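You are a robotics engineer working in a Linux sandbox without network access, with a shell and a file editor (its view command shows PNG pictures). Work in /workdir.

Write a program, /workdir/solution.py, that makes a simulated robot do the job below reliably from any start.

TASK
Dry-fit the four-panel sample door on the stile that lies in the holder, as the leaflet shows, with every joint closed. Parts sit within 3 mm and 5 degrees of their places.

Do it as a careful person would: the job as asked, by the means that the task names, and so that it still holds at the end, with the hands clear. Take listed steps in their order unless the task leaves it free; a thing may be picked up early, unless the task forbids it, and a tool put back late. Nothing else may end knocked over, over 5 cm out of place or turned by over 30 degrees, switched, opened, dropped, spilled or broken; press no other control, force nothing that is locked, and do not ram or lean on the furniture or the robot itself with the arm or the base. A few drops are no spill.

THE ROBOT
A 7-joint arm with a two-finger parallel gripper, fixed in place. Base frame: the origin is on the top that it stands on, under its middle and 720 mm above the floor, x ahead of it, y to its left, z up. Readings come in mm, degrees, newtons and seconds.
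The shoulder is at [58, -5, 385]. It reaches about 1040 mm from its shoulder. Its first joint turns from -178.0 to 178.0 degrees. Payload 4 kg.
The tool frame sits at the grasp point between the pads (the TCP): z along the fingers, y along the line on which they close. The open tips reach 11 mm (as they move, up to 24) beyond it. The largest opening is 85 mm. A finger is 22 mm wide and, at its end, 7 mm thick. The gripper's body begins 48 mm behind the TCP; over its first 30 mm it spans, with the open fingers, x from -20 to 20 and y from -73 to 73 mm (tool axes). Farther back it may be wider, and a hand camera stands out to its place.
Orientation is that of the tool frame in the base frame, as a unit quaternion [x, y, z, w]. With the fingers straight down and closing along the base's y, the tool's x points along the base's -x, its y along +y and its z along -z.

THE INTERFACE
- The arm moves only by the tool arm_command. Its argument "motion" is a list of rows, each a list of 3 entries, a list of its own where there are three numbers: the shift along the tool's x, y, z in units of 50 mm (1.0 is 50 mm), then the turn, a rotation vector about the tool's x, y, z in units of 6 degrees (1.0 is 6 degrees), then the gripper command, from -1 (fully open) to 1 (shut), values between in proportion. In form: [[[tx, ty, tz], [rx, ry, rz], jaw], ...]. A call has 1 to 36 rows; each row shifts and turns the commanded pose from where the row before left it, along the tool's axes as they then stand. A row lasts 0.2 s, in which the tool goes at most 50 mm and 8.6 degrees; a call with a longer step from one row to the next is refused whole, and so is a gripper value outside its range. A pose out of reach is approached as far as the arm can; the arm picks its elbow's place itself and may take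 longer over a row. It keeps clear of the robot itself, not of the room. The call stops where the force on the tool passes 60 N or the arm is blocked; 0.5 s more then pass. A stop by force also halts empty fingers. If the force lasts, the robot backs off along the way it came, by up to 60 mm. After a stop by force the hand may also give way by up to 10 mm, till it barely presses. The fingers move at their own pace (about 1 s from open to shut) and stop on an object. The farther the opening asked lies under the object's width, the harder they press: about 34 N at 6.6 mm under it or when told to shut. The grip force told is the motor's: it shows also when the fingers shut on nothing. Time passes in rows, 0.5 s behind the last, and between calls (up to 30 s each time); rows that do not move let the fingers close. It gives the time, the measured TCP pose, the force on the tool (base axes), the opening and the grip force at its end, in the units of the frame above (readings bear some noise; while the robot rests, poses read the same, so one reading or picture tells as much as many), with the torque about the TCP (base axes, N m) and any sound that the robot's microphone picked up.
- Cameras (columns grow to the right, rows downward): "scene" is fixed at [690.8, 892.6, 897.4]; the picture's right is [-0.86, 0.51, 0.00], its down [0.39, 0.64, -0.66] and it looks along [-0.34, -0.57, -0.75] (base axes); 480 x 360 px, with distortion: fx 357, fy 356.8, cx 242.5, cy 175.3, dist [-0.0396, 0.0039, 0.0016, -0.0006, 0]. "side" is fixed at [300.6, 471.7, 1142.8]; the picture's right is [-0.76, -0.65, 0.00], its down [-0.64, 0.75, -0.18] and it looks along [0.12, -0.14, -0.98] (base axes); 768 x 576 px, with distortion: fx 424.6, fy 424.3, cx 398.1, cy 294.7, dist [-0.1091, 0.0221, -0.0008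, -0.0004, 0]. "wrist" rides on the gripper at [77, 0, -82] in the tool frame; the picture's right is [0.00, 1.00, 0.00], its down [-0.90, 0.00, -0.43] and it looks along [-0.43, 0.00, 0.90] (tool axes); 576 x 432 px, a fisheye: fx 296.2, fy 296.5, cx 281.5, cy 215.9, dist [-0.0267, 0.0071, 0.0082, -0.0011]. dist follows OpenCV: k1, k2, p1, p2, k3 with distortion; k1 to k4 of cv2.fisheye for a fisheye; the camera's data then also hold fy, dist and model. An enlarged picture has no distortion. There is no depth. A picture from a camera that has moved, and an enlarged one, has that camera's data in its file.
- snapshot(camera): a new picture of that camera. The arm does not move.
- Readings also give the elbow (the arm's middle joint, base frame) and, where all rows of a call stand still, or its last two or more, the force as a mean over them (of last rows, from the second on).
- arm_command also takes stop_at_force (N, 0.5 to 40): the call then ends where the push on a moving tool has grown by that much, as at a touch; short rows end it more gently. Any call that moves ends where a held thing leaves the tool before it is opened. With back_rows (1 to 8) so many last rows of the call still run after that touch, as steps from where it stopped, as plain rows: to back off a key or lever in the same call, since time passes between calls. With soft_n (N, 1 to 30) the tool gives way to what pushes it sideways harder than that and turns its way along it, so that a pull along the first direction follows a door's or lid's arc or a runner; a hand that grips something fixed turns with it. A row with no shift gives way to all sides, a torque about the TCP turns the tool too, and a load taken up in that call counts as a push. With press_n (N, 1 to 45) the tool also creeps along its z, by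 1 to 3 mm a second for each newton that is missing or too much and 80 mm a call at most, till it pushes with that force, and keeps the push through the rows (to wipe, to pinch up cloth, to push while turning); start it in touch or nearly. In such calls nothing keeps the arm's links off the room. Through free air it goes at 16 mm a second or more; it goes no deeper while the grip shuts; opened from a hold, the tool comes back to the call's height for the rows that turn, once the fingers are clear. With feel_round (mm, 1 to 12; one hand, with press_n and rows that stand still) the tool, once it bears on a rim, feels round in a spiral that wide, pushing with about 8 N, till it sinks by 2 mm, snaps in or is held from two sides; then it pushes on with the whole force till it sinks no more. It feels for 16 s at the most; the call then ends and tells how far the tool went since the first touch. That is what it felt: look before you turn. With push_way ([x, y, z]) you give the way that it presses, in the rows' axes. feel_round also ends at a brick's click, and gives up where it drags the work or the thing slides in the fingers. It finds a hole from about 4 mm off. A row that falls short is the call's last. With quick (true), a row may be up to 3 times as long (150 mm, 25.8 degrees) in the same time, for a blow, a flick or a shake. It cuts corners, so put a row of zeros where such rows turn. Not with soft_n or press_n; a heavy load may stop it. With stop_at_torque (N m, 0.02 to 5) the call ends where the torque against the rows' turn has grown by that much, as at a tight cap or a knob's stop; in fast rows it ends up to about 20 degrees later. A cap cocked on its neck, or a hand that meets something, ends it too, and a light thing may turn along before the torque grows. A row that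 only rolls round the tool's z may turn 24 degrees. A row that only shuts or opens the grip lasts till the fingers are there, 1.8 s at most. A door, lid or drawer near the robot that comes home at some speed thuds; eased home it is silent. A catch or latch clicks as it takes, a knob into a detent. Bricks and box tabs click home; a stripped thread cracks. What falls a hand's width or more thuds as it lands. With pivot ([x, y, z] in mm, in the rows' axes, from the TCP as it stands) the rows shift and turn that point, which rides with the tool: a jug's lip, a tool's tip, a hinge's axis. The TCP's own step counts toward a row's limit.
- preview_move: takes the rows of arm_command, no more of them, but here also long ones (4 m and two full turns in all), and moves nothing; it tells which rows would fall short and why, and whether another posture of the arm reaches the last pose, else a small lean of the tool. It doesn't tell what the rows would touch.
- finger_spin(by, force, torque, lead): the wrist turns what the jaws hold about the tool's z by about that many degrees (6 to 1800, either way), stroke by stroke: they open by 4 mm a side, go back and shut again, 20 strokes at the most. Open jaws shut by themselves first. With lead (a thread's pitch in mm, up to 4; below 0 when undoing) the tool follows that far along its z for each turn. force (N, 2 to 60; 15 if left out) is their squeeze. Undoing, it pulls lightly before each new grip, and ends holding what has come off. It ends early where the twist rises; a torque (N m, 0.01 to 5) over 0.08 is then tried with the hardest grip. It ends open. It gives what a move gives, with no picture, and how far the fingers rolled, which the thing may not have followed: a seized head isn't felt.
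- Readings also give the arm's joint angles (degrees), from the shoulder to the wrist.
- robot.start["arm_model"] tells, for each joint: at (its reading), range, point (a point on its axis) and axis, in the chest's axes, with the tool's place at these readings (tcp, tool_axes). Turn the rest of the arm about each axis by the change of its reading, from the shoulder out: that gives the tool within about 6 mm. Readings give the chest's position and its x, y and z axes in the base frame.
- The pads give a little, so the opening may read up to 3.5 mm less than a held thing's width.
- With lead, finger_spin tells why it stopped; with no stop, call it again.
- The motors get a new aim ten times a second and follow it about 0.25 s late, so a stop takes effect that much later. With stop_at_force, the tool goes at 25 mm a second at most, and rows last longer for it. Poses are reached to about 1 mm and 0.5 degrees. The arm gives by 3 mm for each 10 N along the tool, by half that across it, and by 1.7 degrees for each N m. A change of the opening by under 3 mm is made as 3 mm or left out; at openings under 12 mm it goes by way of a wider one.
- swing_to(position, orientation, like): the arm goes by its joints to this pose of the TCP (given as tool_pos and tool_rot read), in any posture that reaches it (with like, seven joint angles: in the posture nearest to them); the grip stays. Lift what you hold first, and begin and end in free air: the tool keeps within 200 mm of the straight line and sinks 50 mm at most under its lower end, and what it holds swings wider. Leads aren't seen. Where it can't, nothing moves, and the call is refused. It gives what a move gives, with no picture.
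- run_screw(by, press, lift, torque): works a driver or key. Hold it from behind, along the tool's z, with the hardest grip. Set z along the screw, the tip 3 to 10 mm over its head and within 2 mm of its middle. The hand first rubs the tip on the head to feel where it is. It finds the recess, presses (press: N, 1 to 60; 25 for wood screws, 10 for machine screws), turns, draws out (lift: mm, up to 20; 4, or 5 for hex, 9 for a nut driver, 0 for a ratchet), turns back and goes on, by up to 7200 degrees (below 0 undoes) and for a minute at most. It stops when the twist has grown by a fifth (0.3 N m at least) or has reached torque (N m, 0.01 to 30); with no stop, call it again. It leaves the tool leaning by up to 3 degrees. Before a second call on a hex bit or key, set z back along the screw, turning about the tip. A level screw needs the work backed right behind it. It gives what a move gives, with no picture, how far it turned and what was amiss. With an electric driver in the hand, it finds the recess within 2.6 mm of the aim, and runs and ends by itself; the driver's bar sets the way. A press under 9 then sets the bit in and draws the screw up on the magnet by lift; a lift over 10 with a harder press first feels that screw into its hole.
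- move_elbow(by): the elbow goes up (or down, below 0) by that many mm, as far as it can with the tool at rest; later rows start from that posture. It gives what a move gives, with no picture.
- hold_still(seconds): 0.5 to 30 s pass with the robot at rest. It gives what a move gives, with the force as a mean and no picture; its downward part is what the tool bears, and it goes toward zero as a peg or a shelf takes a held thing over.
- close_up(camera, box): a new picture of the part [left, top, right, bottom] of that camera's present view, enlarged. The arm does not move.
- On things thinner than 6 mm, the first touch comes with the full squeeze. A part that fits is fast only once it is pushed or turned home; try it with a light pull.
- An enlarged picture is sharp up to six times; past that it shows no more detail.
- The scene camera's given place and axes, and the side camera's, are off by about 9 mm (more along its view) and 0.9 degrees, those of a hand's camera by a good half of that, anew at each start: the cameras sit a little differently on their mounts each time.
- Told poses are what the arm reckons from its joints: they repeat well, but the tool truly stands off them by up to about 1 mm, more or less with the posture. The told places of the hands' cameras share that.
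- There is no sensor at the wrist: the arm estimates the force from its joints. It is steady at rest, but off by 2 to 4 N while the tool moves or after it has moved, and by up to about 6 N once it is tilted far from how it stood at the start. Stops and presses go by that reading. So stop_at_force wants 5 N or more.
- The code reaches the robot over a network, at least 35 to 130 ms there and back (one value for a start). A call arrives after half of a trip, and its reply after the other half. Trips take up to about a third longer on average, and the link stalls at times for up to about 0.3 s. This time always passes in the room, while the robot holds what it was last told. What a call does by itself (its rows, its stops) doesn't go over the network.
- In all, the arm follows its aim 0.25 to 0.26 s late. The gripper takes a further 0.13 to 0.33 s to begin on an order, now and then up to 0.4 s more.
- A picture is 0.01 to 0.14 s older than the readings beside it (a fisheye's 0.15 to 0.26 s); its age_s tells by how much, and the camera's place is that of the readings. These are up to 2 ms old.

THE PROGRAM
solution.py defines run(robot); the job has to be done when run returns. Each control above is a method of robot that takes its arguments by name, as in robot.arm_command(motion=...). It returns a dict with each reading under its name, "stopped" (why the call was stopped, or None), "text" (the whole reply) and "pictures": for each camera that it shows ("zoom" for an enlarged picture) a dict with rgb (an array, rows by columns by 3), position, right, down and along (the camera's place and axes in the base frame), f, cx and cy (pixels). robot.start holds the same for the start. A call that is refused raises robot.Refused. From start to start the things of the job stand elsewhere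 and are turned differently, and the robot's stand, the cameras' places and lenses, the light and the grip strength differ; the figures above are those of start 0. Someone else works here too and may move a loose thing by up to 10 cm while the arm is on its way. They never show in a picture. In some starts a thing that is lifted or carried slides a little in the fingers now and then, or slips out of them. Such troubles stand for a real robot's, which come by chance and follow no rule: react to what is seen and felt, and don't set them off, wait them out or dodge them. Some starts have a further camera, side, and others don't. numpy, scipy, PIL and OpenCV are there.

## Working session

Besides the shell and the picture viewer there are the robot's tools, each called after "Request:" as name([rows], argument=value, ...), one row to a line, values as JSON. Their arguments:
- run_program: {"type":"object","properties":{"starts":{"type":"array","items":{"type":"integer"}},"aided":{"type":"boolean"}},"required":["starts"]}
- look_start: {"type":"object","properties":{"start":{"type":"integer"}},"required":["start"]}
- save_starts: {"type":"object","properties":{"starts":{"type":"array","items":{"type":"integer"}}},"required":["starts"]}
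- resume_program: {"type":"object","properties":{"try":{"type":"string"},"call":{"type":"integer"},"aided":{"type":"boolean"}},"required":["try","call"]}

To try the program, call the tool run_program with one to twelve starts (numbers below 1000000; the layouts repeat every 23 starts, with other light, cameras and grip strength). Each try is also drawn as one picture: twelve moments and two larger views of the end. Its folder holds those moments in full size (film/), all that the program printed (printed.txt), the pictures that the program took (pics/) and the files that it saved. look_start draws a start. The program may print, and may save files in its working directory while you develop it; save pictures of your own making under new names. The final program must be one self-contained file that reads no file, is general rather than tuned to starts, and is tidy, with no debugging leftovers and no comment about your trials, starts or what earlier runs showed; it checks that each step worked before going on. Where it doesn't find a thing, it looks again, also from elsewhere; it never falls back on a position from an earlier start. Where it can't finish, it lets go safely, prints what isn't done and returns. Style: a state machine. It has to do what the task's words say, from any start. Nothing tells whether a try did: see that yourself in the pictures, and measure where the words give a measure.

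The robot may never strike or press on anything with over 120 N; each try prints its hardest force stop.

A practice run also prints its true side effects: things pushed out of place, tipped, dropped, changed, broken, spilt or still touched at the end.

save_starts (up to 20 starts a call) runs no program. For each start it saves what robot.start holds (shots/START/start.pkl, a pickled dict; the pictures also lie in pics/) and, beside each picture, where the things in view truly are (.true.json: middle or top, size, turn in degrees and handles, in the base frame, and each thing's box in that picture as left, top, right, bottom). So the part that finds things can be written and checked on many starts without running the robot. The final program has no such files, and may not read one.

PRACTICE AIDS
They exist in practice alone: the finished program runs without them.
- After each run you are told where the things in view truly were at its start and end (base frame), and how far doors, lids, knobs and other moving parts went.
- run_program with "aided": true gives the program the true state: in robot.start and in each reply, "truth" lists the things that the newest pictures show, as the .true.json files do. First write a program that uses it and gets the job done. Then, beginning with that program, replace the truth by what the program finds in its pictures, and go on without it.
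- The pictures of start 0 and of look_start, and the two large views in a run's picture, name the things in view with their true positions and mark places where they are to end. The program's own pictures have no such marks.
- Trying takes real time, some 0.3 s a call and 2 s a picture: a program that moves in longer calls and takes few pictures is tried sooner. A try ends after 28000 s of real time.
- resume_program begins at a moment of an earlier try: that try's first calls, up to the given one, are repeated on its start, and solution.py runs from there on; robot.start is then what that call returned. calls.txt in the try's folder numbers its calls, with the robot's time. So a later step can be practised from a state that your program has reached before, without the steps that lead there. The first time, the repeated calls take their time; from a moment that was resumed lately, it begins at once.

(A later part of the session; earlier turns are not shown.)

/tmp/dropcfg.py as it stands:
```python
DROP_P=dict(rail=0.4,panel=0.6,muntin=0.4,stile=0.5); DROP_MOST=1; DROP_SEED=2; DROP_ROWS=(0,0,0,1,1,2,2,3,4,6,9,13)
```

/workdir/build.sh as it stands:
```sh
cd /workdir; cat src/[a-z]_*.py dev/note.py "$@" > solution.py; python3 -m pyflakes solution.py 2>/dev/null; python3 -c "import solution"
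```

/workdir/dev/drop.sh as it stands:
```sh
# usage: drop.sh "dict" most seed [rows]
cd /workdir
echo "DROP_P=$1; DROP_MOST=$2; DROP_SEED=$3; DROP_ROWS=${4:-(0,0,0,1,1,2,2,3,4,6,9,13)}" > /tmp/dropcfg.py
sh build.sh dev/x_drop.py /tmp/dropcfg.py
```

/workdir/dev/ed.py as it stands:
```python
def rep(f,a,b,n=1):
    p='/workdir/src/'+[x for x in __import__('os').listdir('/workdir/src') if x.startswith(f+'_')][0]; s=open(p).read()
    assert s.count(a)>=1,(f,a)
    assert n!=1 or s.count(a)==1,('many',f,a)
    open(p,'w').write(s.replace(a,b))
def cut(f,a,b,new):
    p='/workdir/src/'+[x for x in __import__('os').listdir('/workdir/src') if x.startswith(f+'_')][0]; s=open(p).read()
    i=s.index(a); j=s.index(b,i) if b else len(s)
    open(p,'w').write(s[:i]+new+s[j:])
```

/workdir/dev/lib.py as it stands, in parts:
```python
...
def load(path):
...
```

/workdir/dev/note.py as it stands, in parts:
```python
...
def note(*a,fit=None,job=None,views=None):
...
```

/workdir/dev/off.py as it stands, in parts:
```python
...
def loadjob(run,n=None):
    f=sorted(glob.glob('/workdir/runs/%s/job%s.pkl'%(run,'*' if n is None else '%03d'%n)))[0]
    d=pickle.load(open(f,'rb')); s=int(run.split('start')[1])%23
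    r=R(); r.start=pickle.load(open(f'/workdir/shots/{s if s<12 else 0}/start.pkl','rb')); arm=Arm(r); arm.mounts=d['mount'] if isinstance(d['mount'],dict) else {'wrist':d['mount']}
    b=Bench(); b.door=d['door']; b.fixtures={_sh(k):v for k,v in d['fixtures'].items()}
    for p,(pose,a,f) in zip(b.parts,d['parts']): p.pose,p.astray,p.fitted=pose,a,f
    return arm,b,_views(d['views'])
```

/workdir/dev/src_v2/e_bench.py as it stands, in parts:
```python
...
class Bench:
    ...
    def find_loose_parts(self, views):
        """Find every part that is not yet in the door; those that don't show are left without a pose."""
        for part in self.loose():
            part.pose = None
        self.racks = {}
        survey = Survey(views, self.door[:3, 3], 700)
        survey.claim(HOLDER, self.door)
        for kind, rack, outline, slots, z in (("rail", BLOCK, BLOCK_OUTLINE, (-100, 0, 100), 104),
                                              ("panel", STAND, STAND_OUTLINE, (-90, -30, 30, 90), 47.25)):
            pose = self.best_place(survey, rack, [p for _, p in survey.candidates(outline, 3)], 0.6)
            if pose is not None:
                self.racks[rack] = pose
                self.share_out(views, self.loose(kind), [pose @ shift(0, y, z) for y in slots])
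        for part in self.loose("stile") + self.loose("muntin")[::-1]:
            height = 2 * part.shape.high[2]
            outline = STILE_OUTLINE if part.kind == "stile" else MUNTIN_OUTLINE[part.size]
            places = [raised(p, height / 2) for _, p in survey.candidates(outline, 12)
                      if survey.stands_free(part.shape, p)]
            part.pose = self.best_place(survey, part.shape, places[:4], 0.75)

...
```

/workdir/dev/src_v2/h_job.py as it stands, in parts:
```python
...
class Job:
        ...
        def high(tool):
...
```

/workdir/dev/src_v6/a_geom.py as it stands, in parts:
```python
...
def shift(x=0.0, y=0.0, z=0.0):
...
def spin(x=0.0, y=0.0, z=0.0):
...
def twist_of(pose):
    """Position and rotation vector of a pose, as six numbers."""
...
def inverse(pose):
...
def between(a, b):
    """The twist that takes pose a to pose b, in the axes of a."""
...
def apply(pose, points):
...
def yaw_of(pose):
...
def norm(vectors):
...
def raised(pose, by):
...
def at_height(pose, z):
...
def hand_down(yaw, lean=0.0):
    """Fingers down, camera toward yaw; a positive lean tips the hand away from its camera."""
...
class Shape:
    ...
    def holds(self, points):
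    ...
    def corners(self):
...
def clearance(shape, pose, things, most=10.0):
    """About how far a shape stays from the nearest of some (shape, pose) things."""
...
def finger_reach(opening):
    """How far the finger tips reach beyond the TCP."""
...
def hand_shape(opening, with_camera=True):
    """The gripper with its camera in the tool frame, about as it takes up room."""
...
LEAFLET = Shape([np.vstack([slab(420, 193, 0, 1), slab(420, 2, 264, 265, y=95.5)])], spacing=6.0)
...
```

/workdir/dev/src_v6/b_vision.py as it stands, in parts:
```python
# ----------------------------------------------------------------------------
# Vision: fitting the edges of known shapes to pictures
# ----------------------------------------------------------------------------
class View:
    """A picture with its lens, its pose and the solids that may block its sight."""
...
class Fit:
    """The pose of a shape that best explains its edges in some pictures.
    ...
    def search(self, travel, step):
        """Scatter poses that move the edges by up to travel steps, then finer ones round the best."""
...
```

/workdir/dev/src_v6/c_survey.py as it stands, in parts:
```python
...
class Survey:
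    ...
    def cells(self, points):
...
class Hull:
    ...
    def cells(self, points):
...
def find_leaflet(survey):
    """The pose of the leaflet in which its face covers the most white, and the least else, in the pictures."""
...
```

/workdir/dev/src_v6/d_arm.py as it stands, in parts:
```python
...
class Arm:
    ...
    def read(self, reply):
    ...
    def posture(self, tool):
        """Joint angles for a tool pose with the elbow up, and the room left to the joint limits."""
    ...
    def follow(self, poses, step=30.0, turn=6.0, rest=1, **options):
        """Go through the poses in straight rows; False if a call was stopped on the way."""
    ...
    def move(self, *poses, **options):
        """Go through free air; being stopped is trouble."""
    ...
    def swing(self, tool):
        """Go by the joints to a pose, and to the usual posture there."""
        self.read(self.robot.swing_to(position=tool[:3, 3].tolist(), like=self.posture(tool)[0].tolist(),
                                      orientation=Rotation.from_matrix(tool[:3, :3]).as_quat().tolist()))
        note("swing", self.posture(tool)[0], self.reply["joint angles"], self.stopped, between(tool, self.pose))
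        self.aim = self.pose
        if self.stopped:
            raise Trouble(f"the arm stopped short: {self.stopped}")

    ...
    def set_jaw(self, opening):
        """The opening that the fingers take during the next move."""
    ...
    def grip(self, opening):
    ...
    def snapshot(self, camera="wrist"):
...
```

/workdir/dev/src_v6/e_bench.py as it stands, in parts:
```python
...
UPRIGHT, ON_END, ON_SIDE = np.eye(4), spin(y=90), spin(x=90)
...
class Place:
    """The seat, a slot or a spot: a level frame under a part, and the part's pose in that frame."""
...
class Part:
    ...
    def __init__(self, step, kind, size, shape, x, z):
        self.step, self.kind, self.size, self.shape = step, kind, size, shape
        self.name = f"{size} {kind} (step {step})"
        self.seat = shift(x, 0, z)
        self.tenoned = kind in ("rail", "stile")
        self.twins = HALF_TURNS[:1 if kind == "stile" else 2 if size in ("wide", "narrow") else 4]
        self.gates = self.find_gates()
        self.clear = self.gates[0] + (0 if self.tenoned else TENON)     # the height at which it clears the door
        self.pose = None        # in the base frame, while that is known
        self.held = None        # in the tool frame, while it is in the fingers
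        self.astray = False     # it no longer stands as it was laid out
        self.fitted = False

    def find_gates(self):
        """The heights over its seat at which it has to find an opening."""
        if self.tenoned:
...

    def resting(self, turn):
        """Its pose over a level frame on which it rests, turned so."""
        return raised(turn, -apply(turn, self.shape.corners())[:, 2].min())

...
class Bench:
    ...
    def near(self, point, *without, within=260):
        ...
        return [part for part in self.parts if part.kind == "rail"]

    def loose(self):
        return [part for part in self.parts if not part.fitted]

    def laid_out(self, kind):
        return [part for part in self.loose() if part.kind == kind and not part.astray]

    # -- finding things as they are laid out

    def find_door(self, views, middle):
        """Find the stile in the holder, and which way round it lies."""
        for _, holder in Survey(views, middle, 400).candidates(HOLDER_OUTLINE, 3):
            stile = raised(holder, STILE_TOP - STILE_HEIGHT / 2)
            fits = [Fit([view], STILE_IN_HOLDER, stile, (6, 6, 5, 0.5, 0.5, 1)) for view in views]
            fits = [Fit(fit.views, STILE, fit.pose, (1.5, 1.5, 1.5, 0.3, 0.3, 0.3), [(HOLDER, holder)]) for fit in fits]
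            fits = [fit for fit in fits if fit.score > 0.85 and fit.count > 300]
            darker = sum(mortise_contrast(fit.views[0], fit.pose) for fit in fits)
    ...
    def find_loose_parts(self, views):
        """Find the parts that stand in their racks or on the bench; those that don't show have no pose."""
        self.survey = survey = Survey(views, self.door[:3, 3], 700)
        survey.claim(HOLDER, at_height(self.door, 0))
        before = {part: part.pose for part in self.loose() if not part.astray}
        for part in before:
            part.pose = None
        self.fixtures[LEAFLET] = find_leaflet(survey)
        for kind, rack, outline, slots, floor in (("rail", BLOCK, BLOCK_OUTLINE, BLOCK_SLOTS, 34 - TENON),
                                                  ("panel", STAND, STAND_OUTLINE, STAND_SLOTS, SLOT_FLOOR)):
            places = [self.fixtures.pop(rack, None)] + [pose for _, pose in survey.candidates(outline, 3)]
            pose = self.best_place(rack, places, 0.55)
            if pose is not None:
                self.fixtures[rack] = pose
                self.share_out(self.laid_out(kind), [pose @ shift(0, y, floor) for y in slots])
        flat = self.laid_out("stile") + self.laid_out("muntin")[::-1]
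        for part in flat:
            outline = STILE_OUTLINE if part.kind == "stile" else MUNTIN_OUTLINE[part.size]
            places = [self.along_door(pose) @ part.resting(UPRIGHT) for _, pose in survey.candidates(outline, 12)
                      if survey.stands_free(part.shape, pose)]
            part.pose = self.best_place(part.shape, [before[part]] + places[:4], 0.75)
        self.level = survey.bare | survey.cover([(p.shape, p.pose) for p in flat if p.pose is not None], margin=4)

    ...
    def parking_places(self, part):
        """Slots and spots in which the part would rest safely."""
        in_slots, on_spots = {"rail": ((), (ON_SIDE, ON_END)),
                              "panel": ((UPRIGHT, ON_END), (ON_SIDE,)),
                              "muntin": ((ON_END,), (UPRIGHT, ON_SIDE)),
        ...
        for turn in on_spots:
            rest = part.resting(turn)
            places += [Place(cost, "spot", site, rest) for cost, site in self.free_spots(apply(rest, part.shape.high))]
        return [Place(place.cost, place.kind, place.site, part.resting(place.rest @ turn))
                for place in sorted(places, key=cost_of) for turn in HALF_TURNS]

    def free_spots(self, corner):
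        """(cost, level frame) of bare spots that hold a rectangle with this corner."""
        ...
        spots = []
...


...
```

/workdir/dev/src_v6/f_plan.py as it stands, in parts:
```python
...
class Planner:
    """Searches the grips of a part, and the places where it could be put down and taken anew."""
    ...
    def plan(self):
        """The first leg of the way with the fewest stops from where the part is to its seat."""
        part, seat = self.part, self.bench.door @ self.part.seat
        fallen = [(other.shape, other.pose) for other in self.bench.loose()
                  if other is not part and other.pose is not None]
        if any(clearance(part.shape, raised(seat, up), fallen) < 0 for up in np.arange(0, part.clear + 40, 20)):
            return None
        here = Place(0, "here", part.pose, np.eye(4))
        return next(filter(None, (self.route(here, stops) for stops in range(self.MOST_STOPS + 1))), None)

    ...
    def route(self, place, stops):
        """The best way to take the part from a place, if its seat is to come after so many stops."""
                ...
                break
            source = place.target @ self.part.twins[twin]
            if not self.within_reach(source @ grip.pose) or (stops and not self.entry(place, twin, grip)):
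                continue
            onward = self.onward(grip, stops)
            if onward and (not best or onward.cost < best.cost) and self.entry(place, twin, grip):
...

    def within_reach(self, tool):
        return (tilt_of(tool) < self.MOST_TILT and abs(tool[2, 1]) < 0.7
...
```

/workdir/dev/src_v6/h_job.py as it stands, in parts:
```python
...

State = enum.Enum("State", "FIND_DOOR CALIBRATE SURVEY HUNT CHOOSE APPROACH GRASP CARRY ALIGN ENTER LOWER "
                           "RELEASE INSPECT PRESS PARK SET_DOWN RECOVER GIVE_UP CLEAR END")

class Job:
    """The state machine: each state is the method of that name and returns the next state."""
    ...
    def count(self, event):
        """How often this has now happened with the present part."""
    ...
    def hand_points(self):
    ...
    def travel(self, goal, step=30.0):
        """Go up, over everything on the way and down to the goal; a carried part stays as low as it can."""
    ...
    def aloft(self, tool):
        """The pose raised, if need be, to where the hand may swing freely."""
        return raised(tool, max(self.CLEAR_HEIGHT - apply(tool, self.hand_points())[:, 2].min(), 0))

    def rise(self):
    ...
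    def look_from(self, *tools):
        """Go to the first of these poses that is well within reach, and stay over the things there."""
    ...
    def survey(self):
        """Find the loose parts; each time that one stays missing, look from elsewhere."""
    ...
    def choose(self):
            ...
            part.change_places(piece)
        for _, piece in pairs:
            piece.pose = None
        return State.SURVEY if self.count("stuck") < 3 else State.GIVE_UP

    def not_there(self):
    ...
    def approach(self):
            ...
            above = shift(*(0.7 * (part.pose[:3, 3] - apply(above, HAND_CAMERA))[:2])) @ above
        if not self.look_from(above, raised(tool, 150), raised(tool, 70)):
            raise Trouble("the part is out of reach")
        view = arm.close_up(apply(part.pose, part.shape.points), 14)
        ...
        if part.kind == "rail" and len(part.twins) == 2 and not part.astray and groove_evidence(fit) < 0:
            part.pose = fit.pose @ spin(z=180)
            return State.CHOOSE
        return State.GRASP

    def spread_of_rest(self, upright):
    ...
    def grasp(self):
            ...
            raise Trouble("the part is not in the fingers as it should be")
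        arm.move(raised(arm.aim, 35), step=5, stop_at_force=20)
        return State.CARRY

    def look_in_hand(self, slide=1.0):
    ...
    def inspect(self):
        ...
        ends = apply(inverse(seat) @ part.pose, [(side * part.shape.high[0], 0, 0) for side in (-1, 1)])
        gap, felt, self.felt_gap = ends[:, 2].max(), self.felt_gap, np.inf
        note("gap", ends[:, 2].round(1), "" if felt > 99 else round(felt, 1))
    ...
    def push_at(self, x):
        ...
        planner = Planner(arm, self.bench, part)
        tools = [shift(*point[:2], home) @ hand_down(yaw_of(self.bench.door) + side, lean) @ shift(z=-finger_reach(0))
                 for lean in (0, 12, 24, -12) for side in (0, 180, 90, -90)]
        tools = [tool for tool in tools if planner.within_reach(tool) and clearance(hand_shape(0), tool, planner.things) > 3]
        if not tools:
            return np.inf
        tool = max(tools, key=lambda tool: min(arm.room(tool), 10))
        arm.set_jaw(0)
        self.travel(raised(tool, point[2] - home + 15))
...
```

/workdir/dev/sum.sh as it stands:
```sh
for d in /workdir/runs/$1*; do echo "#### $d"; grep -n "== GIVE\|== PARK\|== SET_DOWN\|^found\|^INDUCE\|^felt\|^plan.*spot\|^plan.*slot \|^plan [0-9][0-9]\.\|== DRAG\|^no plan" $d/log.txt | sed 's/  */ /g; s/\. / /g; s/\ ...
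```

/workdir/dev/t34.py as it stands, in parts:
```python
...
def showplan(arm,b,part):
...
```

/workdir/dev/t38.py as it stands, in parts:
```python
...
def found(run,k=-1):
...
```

View /tmp/a.png

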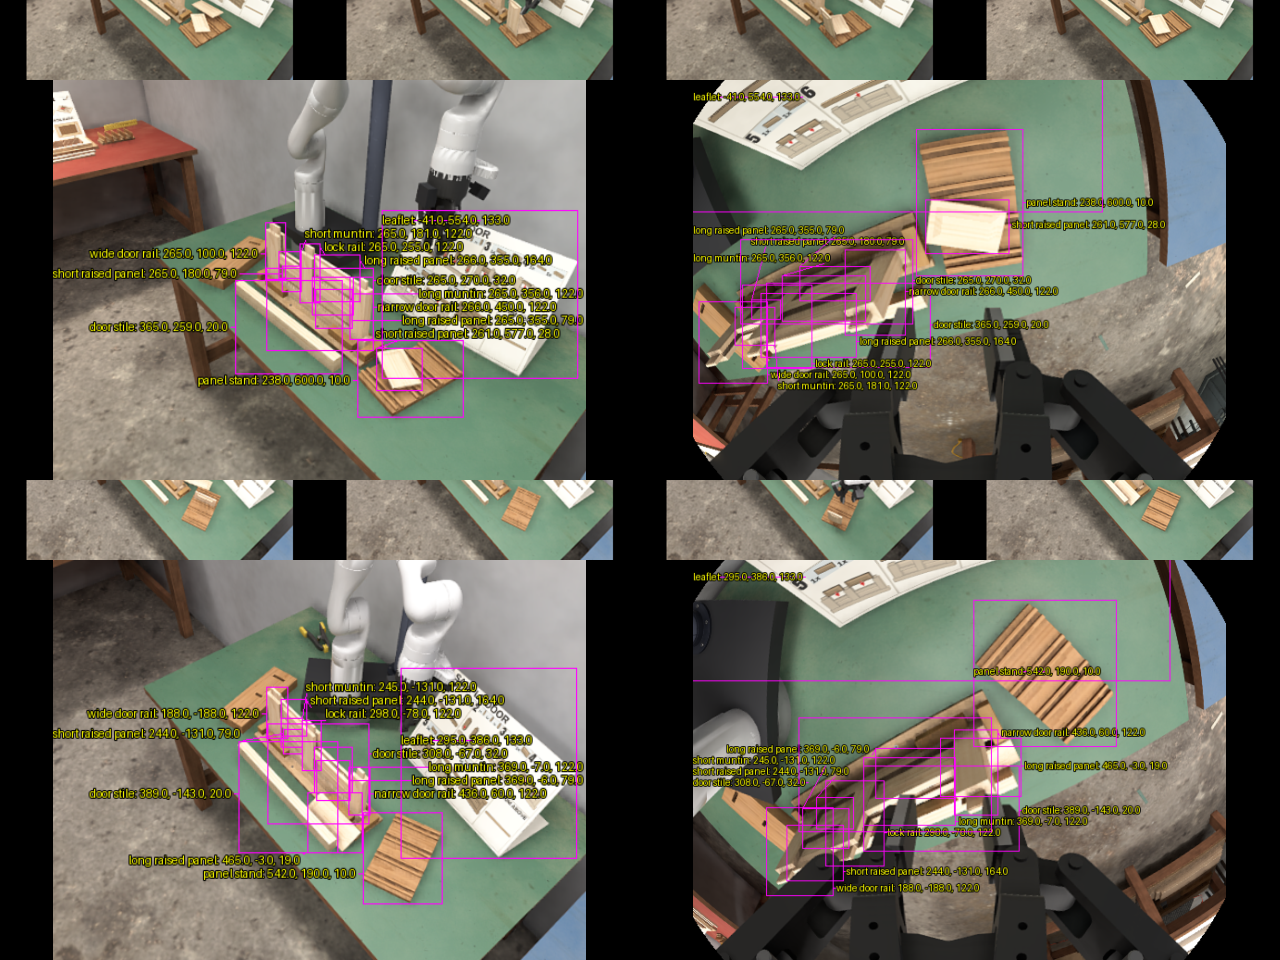

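```bash
cd /workdir; cat > /tmp/e1.py <<'E'
exec(open('/workdir/dev/ed.py').read())
# A: press height
rep('h','''        tools = [shift(*point[:2], home) @ hand_down(yaw_of(self.bench.door) + side, lean) @ shift(z=-finger_reach(0))
                 for lean in (0, 12, 24, -12) for side in (0, 180, 90, -90)]
        tools = [tool for tool in tools if planner.within_reach(tool) and clearance(hand_shape(0), tool, planner.things) > 3]
        if not tools:
            return np.inf
        tool = max(tools, key=lambda tool: min(arm.room(tool), 10))
''','''        tools = list(filter(planner.is_free, planner.touches((*point[:2], home))))
        if not tools:
            return np.inf
        tool = max(tools, key=lambda tool: min(arm.room(tool), 10))
''')
rep('f','''    def within_reach(self, tool):''','''    def removal(self, blocked):
        """A leg that takes the part well out of the way of some (shape, pose) things."""
        self.places = [place for place in self.places if clearance(self.part.shape, place.target, blocked, 70) == 70]
        return self.route(Place(0, "here", self.part.pose, np.eye(4)), 1)

    def touches(self, point):
        """Tool poses in which the shut fingers stand on a point."""
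        for lean, side in itertools.product((0, 12, 24, -12), (0, 180, 90, -90)):
            tips = shift(*point) @ shift(z=11 * np.sin(np.radians(abs(lean))))
            yield tips @ hand_down(yaw_of(self.bench.door) + side, lean) @ shift(z=-finger_reach(0))

    def is_free(self, tool):
        return self.within_reach(tool) and clearance(hand_shape(0), tool, self.things) > 3

    def dragging(self):
        """The tool poses between which the shut fingers would slide the part to where it lies freest."""
        shape, pose = self.part.shape, self.part.pose
        plumb = pose[:3, 3] + np.outer(np.arange(shape.high.max(), -1, -1), (0, 0, 1))
        top = plumb[shape.holds(apply(inverse(pose), plumb)).argmax()]
        things = self.bench.near(top, self.part, within=600)
        least, ways = min(clearance(shape, pose, things), 0) - 2.5, []
        for yaw in yaw_of(self.bench.door) + np.arange(0, 360, 15):
            for length in range(15, 300, 15):
                way = shift(*apply(spin(z=yaw), (length, 0, 0)))
                room = clearance(shape, way @ pose, things, 45)
                if room < least or not self.bench.is_safe(way @ pose):
                    break
                if length >= 45:
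                    ways.append((length / 12 - room, way))
        for _, way in sorted(ways, key=operator.itemgetter(0))[:25]:
            for tool in self.touches(top):
                if all(self.is_free(shift(*(share * way[:3, 3])) @ tool) for share in np.linspace(0, 1, 7)):
                    return tool, way @ tool
        return None

    def within_reach(self, tool):''')
rep('f','''        part, seat = self.part, self.bench.door @ self.part.seat
        fallen = [(other.shape, other.pose) for other in self.bench.loose()
                  if other is not part and other.pose is not None]
        if any(clearance(part.shape, raised(seat, up), fallen) < 0 for up in np.arange(0, part.clear + 40, 20)):
            return None
        here = Place(0, "here", part.pose, np.eye(4))
''','''        if self.bench.in_the_way(self.part, self.bench.way_in(self.part), 0):
            return None
        here = Place(0, "here", self.part.pose, np.eye(4))
''')
rep('f','''        source = place.target @ self.part.twins[twin]
        options = [''','''        source = place.target @ self.part.twins[twin]
        if self.part.has_failed(source @ grip.pose):
            return None
        options = [''')
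rep('e','''        self.fitted = False

''','''        self.fitted = False
        self.failures = []      # tool poses from which taking it did not work out

''')
rep('e','''    def resting(self, turn):''','''    def has_failed(self, tool):
        """Whether taking it from about this pose has gone wrong more than once."""
        twists = [between(tool, failure) for failure in self.failures]
        return sum(norm(twist[:3]) < 15 and norm(twist[3:]) < 12 for twist in twists) > 1

    def resting(self, turn):''')
rep('e','''    # -- finding things as they are laid out
''','''    def way_in(self, part):
        """Shapes and poses that fill the room which a part needs over its seat."""
        return [(part.shape, raised(self.door @ part.seat, up)) for up in np.arange(0, part.clear + 40, 20)]

    def in_the_way(self, part, things, within):
        """The other loose parts that are within some distance of (shape, pose) things, the nearest first."""
        gaps = {other: clearance(other.shape, other.pose, things, within + 1) for other in self.loose()
                if other is not part and other.pose is not None}
        return sorted((other for other in gaps if gaps[other] < within), key=gaps.get)

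    # -- finding things as they are laid out
''')
rep('e','''        self.fixtures[LEAFLET] = find_leaflet(survey)
''','''        for part in self.loose():
            if part.pose is not None:
                fit = Fit(views, part.shape, part.pose, np.repeat((2, 1), 3), self.near(part.pose[:3, 3], part))
                note("still there", part.name, round(fit.score, 2), fit.count)
                part.pose = None if fit.score < 0.55 and fit.count > 60 else part.pose
        self.fixtures[LEAFLET] = find_leaflet(survey)
''')
rep('e','''                              "panel": ((UPRIGHT, ON_END), (ON_SIDE,)),''','''                              "panel": ((UPRIGHT, ON_END), (ON_SIDE, UPRIGHT)),''')
rep('e','''            places += [Place(cost, "spot", site, rest) for cost, site in self.free_spots(apply(rest, part.shape.high))]
''','''            corner = np.abs(apply(turn, part.shape.high))
            tippy = 3 * corner[2] / corner.min()
            places += [Place(cost + tippy, "spot", site, rest) for cost, site in self.free_spots(corner)]
''')
rep('e','''    def free_spots(self, corner):''','''    def is_safe(self, pose):
        """Whether a thing with its middle here is well in from the edge of the bench."""
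        ring = pose[:3, 3] + [apply(spin(z=yaw), (90, 0, 0)) for yaw in range(0, 360, 45)]
        columns, rows = np.clip(self.survey.cells(ring), 0, len(self.level) - 1).T
        return self.survey.bench[rows, columns].all()

    def free_spots(self, corner):''')
# B
rep('h','''        return raised(tool, max(self.CLEAR_HEIGHT - apply(tool, self.hand_points())[:, 2].min(), 0))
''','''        tops = [apply(pose, shape.corners())[:, 2].max() for shape, pose in self.bench.things()]
        height = max(self.CLEAR_HEIGHT, max(tops) + 60)
        return raised(tool, max(height - apply(tool, self.hand_points())[:, 2].min(), 0))
''')
rep('d','''        """Go by the joints to a pose, and to the usual posture there."""
        self.read(self.robot.swing_to(position=tool[:3, 3].tolist(), like=self.posture(tool)[0].tolist(),
                                      orientation=Rotation.from_matrix(tool[:3, :3]).as_quat().tolist()))
''','''        """Go by the joints to a pose, and to the usual posture there; stay where there is no such way."""
        try:
            self.read(self.robot.swing_to(position=tool[:3, 3].tolist(), like=self.posture(tool)[0].tolist(),
                                          orientation=Rotation.from_matrix(tool[:3, :3]).as_quat().tolist()))
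        except self.robot.Refused:
            note("swing refused")
            return
''')
# C
rep('h','''        if not self.look_from(above, raised(tool, 150), raised(tool, 70)):
''','''        part.failures.append(tool)
        if not self.look_from(above, raised(tool, 150), raised(tool, 70), tool @ shift(z=-150), tool @ shift(z=-90)):
''')
rep('h','''        arm.move(raised(arm.aim, 35), step=5, stop_at_force=20)
''','''        arm.move(raised(arm.aim, 35), step=5, stop_at_force=20)
        part.failures.pop()
''')
rep('h','''            part.pose = fit.pose @ spin(z=180)
            return State.CHOOSE
''','''            part.pose = fit.pose @ spin(z=180)
            part.failures.pop()
            return State.CHOOSE
''')
rep('h','''        for _, piece in pairs:
            piece.pose = None
        return State.SURVEY if self.count("stuck") < 3 else State.GIVE_UP
''','''        self.part = due[0]
        if self.count("stuck") > 10:
            return State.GIVE_UP
        if pairs and self.tries["stuck", self.part] % 2 == 0:
            self.part = pairs[self.tries["stuck", self.part] // 2 % len(pairs)][1]
            return State.MAKE_ROOM
        for _, piece in pairs:
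            piece.pose = None
        return State.SURVEY

    def make_room(self):
        """The hand can't get at the part: put a neighbour somewhere else, if there is one."""
        bench, stuck = self.bench, self.part
        blocked = [(stuck.shape, stuck.pose)]
        for other in bench.in_the_way(stuck, bench.way_in(stuck), 0) + bench.in_the_way(stuck, blocked, 30):
            plan = Planner(self.arm, bench, other).removal(blocked + bench.way_in(stuck)[:1])
            if plan and self.count(other) < 3:
                self.part, self.plan, other.pose = other, plan, plan.source
                return State.APPROACH
        return State.DRAG

    def drag(self):
        """Slide the part under the shut finger tips to where it lies freer."""
        part, arm = self.part, self.arm
        way = Planner(arm, self.bench, part).dragging()
        if way:
            start, end = way
            note("drag", twist_of(start).round(), twist_of(end).round())
            arm.set_jaw(0)
            self.travel(raised(start, 25))
            arm.follow([raised(start, -12)], step=5, stop_at_force=7)
            note("touched", arm.pose[2, 3] - start[2, 3], arm.force, arm.stopped)
            arm.follow([raised(arm.aim, -1.5)], rest=1)
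            note("pressed", arm.pose[2, 3] - start[2, 3], arm.force, arm.stopped)
            arm.follow([at_height(end, arm.aim[2, 3])], step=5, stop_at_force=15)
            note("dragged", between(end, arm.pose), arm.force, arm.stopped)
            arm.move(raised(arm.aim, 50), step=10)
        part.pose, part.astray = None, True
        return State.SURVEY
''')
rep('h','''State = enum.Enum("State", "FIND_DOOR CALIBRATE SURVEY HUNT CHOOSE APPROACH GRASP CARRY ALIGN ENTER LOWER "
                           "RELEASE INSPECT PRESS PARK SET_DOWN RECOVER GIVE_UP CLEAR END")''','''State = enum.Enum("State", "FIND_DOOR CALIBRATE SURVEY HUNT CHOOSE MAKE_ROOM DRAG APPROACH GRASP CARRY ALIGN ENTER "
                           "LOWER RELEASE INSPECT PRESS PARK SET_DOWN RECOVER GIVE_UP CLEAR END")''')
E
python3 /tmp/e1.py && sh build.sh; cat > dev/t42.py <<'E'
import sys
A=sys.argv[1:]; sys.argv=['x']
src=open('/workdir/dev/t38.py').read().split("if __name__=='__main__':\n    arm")[0]; exec(src)
arm,b,part=found(A[0],int(A[1]) if len(A)>1 else -1)
t=time.time(); w=Planner(arm,b,part).dragging(); print('drag',w and [twist_of(x) for x in w],time.time()-t)
bl=[(part.shape,part.pose)]
for o in b.in_the_way(part,bl,30):
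    t=time.time(); p=Planner(arm,b,o).removal(bl+b.way_in(part)[:1]); print(o.name,p and (p.cost,twist_of(p.grip.pose),twist_of(p.place.target)),time.time()-t)
    if p: o.pose=p.place.target
showplan(arm,b,part)
E
(python3 dev/t42.py 029_start29 | tail -6) & (python3 dev/t42.py 029_start30 | tail -6); wait
```

```text
drag [array([466.28,  -3.39,  51.24, 166.3 , -68.88,  -0.  ]), array([498.1 ,  28.43,  51.24, 166.3 , -68.88,  -0.  ])] 0.1671767234802246
top stile (step 6) (np.float64(24.17137732572487), array([ 35.75,   0.  ,   8.35, 173.87,   0.  , -46.59]), array([376.27, 252.67,  20.  ,   0.  ,   0.  ,  45.  ])) 1.823242425918579
none 1.7651209831237793
drag None 2.2163138389587402
66.5 grip 2 [  20.  -13.   -0.   30. -110. -110.] 70.5 open 85.0 aside -4 slot [151. 616.  68.  63. -73.  63.] tilts 30 60 t 30.6
34.5 grip 1 [ 29.   0.  20. 166.   0. -69.] 16.0 open 32.0 aside 0 spot [ 358. -273.   35.    0.    0.  -60.] tilts 45 45 t 38.0
1.5 grip 1 [  5.   0.  26. 179.   0. -19.] 16.0 open 32.0 aside 0 seat [266. 181. 164.   0.  -0.  90.] tilts 12 12 t 38.1
```

```bash
cd /workdir; cat > dev/mkres.py <<'E'
# mkres.py RUN jobN : writes /tmp/res.py that restores the bench of that dump and goes on with SURVEY
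import sys,pickle,glob,base64,numpy as np
run,n=sys.argv[1],int(sys.argv[2])
d=pickle.load(open(f'/workdir/runs/{run}/job{n:03d}.pkl','rb')); d.pop('views')
s=int(run.split('start')[1])%23
st=pickle.load(open(f'/workdir/shots/{s if s<12 else 0}/start.pkl','rb'))
import json
from PIL import Image
for cam in ('wrist','scene'):
    f=sorted(glob.glob(f'/workdir/runs/{run}/pics/*_{cam}.json'))[0]
    j=json.load(open(f)); im=Image.open(f.replace('.json','.png')); j['size']=im.size
    if cam=='wrist':
        keep={k:st['pictures'][cam][k] for k in ('position','right','down','along')}
        d['wrist_first']=dict(j); j.update(keep)
    st['pictures'][cam]=j
st['pictures']={k:v for k,v in st['pictures'].items() if k in('wrist','scene')}
d['start']=st
print('t at dump',d['reply']['t'])
open('/tmp/res.py','w').write('''
import base64
_D=pickle.loads(base64.b64decode(%r))
def run(robot):
    class R:
        def __getattr__(s,k): return getattr(robot,k)
    r=R(); r.start=_D['start']
    for p in r.start['pictures'].values(): p['rgb']=np.zeros((p['size'][1],p['size'][0],3),np.uint8)
    j=Job(r); a=j.arm; b=j.bench
    a.read(robot.hold_still(seconds=0.5)); a.aim=a.pose; a.set_jaw(a.opening)
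    v=View(robot.snapshot(camera='wrist')['pictures']['wrist']); a.lenses['wrist']=v; a.camera=inverse(a.pose)@v.told
    a.mounts=_D['mount']; b.door=_D['door']; b.calibrated=True; b.fixtures={eval(k):v for k,v in _D['fixtures'].items()}
    for p,(pose,s,f) in zip(b.parts,_D['parts']): p.pose,p.astray,p.fitted=pose,s,f
    j.find_door=lambda: State.SURVEY
    j.run()
'''%base64.b64encode(pickle.dumps(d)))
E
for r in 029_start30 029_start29; do grep -n "^survey\|^INDUCE" runs/$r/log.txt | tail -5; done; tail -3 runs/029_start30/calls.txt; grep -n "== SURVEY\|== HUNT" runs/029_start30/log.txt | tail -6 | cut -c1-60
```

```text
718:survey #175
743:INDUCE long panel (step 5) 4
750:survey #181
771:survey #184
791:survey #187
598:survey #156
647:survey #168
708:survey #182
807:survey #208
827:survey #211
908 2158.3 s arm_command
909 2158.5 s close_up
910 2169.2 s arm_command
745:== SURVEY long panel (step 5) 1855.9 [-0.9, 31.0, 15.9, 
755:== HUNT long panel (step 5) 1897.3 [24.0, 27.0, -3.7, 72
766:== SURVEY long panel (step 5) 1928.1 [8.8, 19.0, -2.2, 9
776:== HUNT long panel (step 5) 1983.7 [14.2, 26.3, -5.5, 73
787:== SURVEY long panel (step 5) 2015.6 [7.9, 17.2, -2.2, 1
796:== HUNT long panel (step 5) 2066.7 [25.4, 7.6, -4.7, 99.
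```

```bash
cd /workdir; python3 dev/mkres.py 029_start30 187 && sh build.sh /tmp/res.py; wc -c solution.py
```

```text
t at dump 2066.7
128336 solution.py
```

Request:
resume_program(try="029_start30", call=910, aided=true)

```text
start 30: the program ran to its end; ended at 2552 s after 192 calls; force stops 0; side effects: none; picture: runs/030_start30/film.png
truly, at the start (base frame, mm): door stile middle [388.0, -142.0, 20.0], turned 45.0 degrees; wide door rail middle [-54.0, -225.0, 104.0], turned 59.0 degrees; lock rail middle [117.0, -330.0, 104.0], turned 59.0 degrees; narrow door rail middle [31.0, -278.0, 104.0], turned 59.0 degrees; short raised panel middle [624.0, 156.0, 47.0], turned 68.0 degrees; short raised panel middle [513.0, 202.0, 47.0], turned 68.0 degrees; short muntin middle [530.0, -84.0, 15.0], turned 35.0 degrees; long raised panel middle [569.0, 179.0, 47.0], turned 68.0 degrees; long raised panel middle [458.0, 224.0, 47.0], turned 68.0 degrees; long muntin middle [369.0, -231.0, 15.0], turned 47.0 degrees; door stile middle [308.0, -67.0, 32.0], turned 45.0 degrees; panel stand middle [541.0, 190.0, 10.0], turned 68.0 degrees
truly, at the end (base frame, mm): door stile middle [308.0, -67.0, 212.0], turned 45.0 degrees; wide door rail middle [188.0, -188.0, 122.0], turned 45.0 degrees; lock rail middle [297.0, -78.0, 122.0], turned 45.0 degrees; narrow door rail middle [436.0, 60.0, 122.0], turned 45.0 degrees; short raised panel middle [245.0, -130.0, 79.0], turned -135.0 degrees; short raised panel middle [244.0, -131.0, 164.0], turned 45.0 degrees; short muntin middle [244.0, -131.0, 122.0], turned 45.0 degrees; long raised panel middle [369.0, -6.0, 79.0], turned 45.0 degrees; long raised panel middle [368.0, -7.0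, 150.0], turned 45.0 degrees; long muntin middle [312.0, -283.0, 15.0], turned 52.0 degrees; door stile middle [308.0, -67.0, 32.0], turned 45.0 degrees
The door is fitted, with every joint closed.
```

```bash
cd /workdir; grep -n "^==\|^plan\|^drag\|^touch\|^press\|^found\|^no plan\|^gap\|^felt\|^still" runs/030_start30/log.txt | sed 's/  */ /g; s/\(\.[0-9]\)[0-9]*/\1/g; s/ (step .)//; s/^\([0-9]*:== [A-Z_]* [a-z]* [a-z]*\).*/\1/' | cut -c1-150 | head -60
```

```text
1:== FIND_DOOR 2174.2 [24.5, 9.8, -1.8, 105.9, 3.7, 64.6, 77.7]
2:== SURVEY 2174.2 [24.5, 9.8, -1.8, 105.9, 3.7, 64.6, 77.7]
12:== HUNT 2220.2 [10.0, 26.9, -12.6, 73.6, 6.9, 68.3, -4.8]
20:found [ 398. -195.3 34.5 89.7 -22.6 -61. ] 0.8 [0.8 0.9 0.8 0.9 0.8 0.9] #3
21:== CHOOSE 2251.0 [-29.2, 16.8, -1.7, 107.1, 4.3, 56.4, 77.5]
22:== APPROACH long panel
23:plan 37.6 [ 13. -13. -0. 49. -94. -94.] 2 70.5 open 85.0 aside 0 short 0.0 slot [627. 156. 93. -85. -57. -85.] tilts 30.7 35.0
26:== GRASP long panel
31:== CARRY long panel
33:== ALIGN long panel
42:== ENTER long panel
52:== LOWER long panel
55:== RELEASE long panel
56:== CHOOSE long panel
57:== APPROACH long panel
58:plan 15.4 [-12. 0. 24. 174. -0. 47.] 1 16.0 open 32.0 aside 0 short 0 seat [ 368. -7. 164. 0. -0. -135.] tilts 59.9 29.9
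61:== GRASP long panel
66:== CARRY long panel
67:== ALIGN long panel
76:== ENTER long panel
88:== ALIGN long panel
97:== ENTER long panel
108:== LOWER long panel
112:== RELEASE long panel
113:== INSPECT long panel
125:gap [-13.5 -13.5] 
126:== CHOOSE long panel
127:== APPROACH top stile
128:plan 6.4 [ 8. -0. 15. -0. -160. -0.] 1 26.0 open 42.0 aside 0 short 0 seat [308. -67. 212. -0. -0. 45.] tilts 20.0 19.9
131:== GRASP top stile
136:== CARRY top stile
137:== ALIGN top stile
146:== ENTER top stile
165:== LOWER top stile
168:== RELEASE top stile
169:== INSPECT top stile
178:gap [1.2 0.8] 
179:== PRESS top stile
181:felt -170.0 -0.1 23.9 [-0.1 -3.6 2.6] stopped in row 7: the force on the tool changed by as much as was asked; the commanded pose now lies on the 
183:felt 180.0 0.1 0.0 [-0.9 -2.3 3. ] stopped in row 7: the force on the tool changed by as much as was asked; the commanded pose now lies on the row
184:== INSPECT top stile
193:gap [1.7 1.5] 0.2
194:== CHOOSE top stile
195:== CLEAR top stile
```

View /workdir/runs/030_start30/film.png

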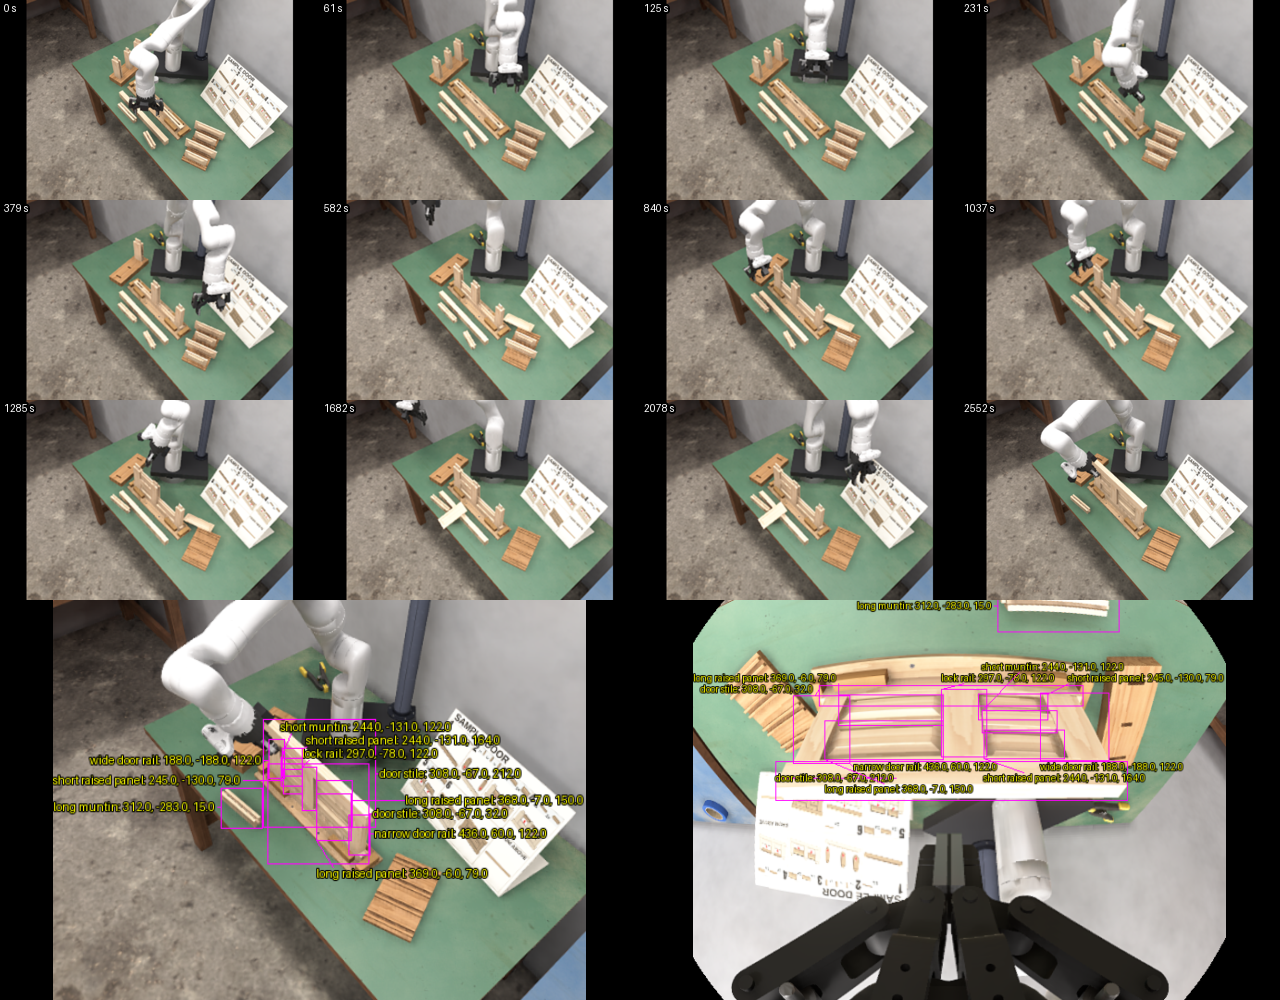

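```bash
cd /workdir; cat > /tmp/e1.py <<'E'
exec(open('/workdir/dev/ed.py').read())
rep('h','''        gap, felt, self.felt_gap = ends[:, 2].max(), self.felt_gap, np.inf''','''        gap, felt, self.felt_gap = max(ends[:, 2].max(), -2 - ends[:, 2].min()), self.felt_gap, np.inf''')
E
python3 /tmp/e1.py; cat > dev/sum.sh <<'E'
for d in /workdir/runs/$1*; do echo "#### $d"; python3 - $d ${2:-200} <<'P'
import sys,re
out=[];line=''
for l in open(sys.argv[1]+'/log.txt'):
    w=l.split()
    if l.startswith('INDUCE'): out.append(line); line='DROP %s %s:'%(w[1],w[2])
    elif l.startswith('found'): line+=' found(%s)'%','.join(str(round(float(x))) for x in re.findall(r'-?[\d.]+',l)[:3])
    elif l.startswith('no plan'): line+=' NOPLAN'
    elif l.startswith('plan'):
        m=re.search(r'short \S+ (\w+) \[(.*?)\] tilts (\S+) (\S+)',l); z=round(float(m.group(2).split()[2]))
        if m.group(1)!='seat' or float(w[1])>12: line+=' %s@%d(%d/%d)'%(m.group(1),z,float(m.group(3)),float(m.group(4)))
    elif l.startswith('BLOCKED'): line+=' blk'
    elif l.startswith('gap'): line+=' g%.0f'%max(float(x) for x in re.findall(r'-?[\d.]+',l)[:2])
    elif l.startswith('swing refused'): line+=' noswing'
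    elif l.startswith('==') and w[1] in('SURVEY','MAKE_ROOM','DRAG','PARK','SET_DOWN','GIVE_UP','RECOVER'): line+=' '+{'SURVEY':'S','RECOVER':'R'}.get(w[1],w[1])
out.append(line)
for o in out: print(' ',o[:int(sys.argv[2])])
P
done
E
sh dev/sum.sh 029_start30; sh dev/drop.sh "dict(rail=0.15,panel=0.5,muntin=0.2,stile=0.4)" 1 5; python3 - <<'E'
import json,glob
for s in range(12):
    T=[t for f in glob.glob(f'/workdir/shots/{s}/pics/*.true.json') for t in json.load(open(f))['things']]
    d=[t for t in T if t['name']=='door stile' and t['tilt']==0][0]; print(s,d['centre'][:2],d['yaw'],end='; ')
E
```

```text
#### /workdir/runs/029_start30
   S found(369,-231,14) g-1 g-2
  DROP wide rail: R S found(-54,-226,104) g-1 seat@79(14/14) g1 seat@79(29/29)
  DROP long panel: R S found(380,162,11) NOPLAN seat@79(30/29) g0 S found(306,-286,13) seat@121(0/0)
  DROP long muntin: R S S found(317,-273,15) seat@121(0/0) g-0 g1 NOPLAN g1 NOPLAN S found(381,162,11) spot@8(10/0) R S found(-60,-433,8) slot@93(54/34) R S found(-52,-435,8) slot@93(54/35) seat@164(59/
  DROP long panel: R S found(465,-2,20) NOPLAN S found(465,-2,20) NOPLAN S found(466,-3,19) NOPLAN GIVE_UP
0 [265.0, 270.0] 90.0; 1 [265.0, 270.0] 90.0; 2 [308.0, -67.0] 45.0; 3 [265.0, 270.0] 90.0; 4 [265.0, 270.0] 90.0; 5 [308.0, -67.0] 45.0; 6 [265.0, 270.0] 90.0; 7 [308.0, -67.0] 45.0; 8 [265.0, 270.0] 90.0; 9 [265.0, 220.0] 90.0; 10 [265.0, 270.0] 90.0; 11 [265.0, 270.0] 90.0; 
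```

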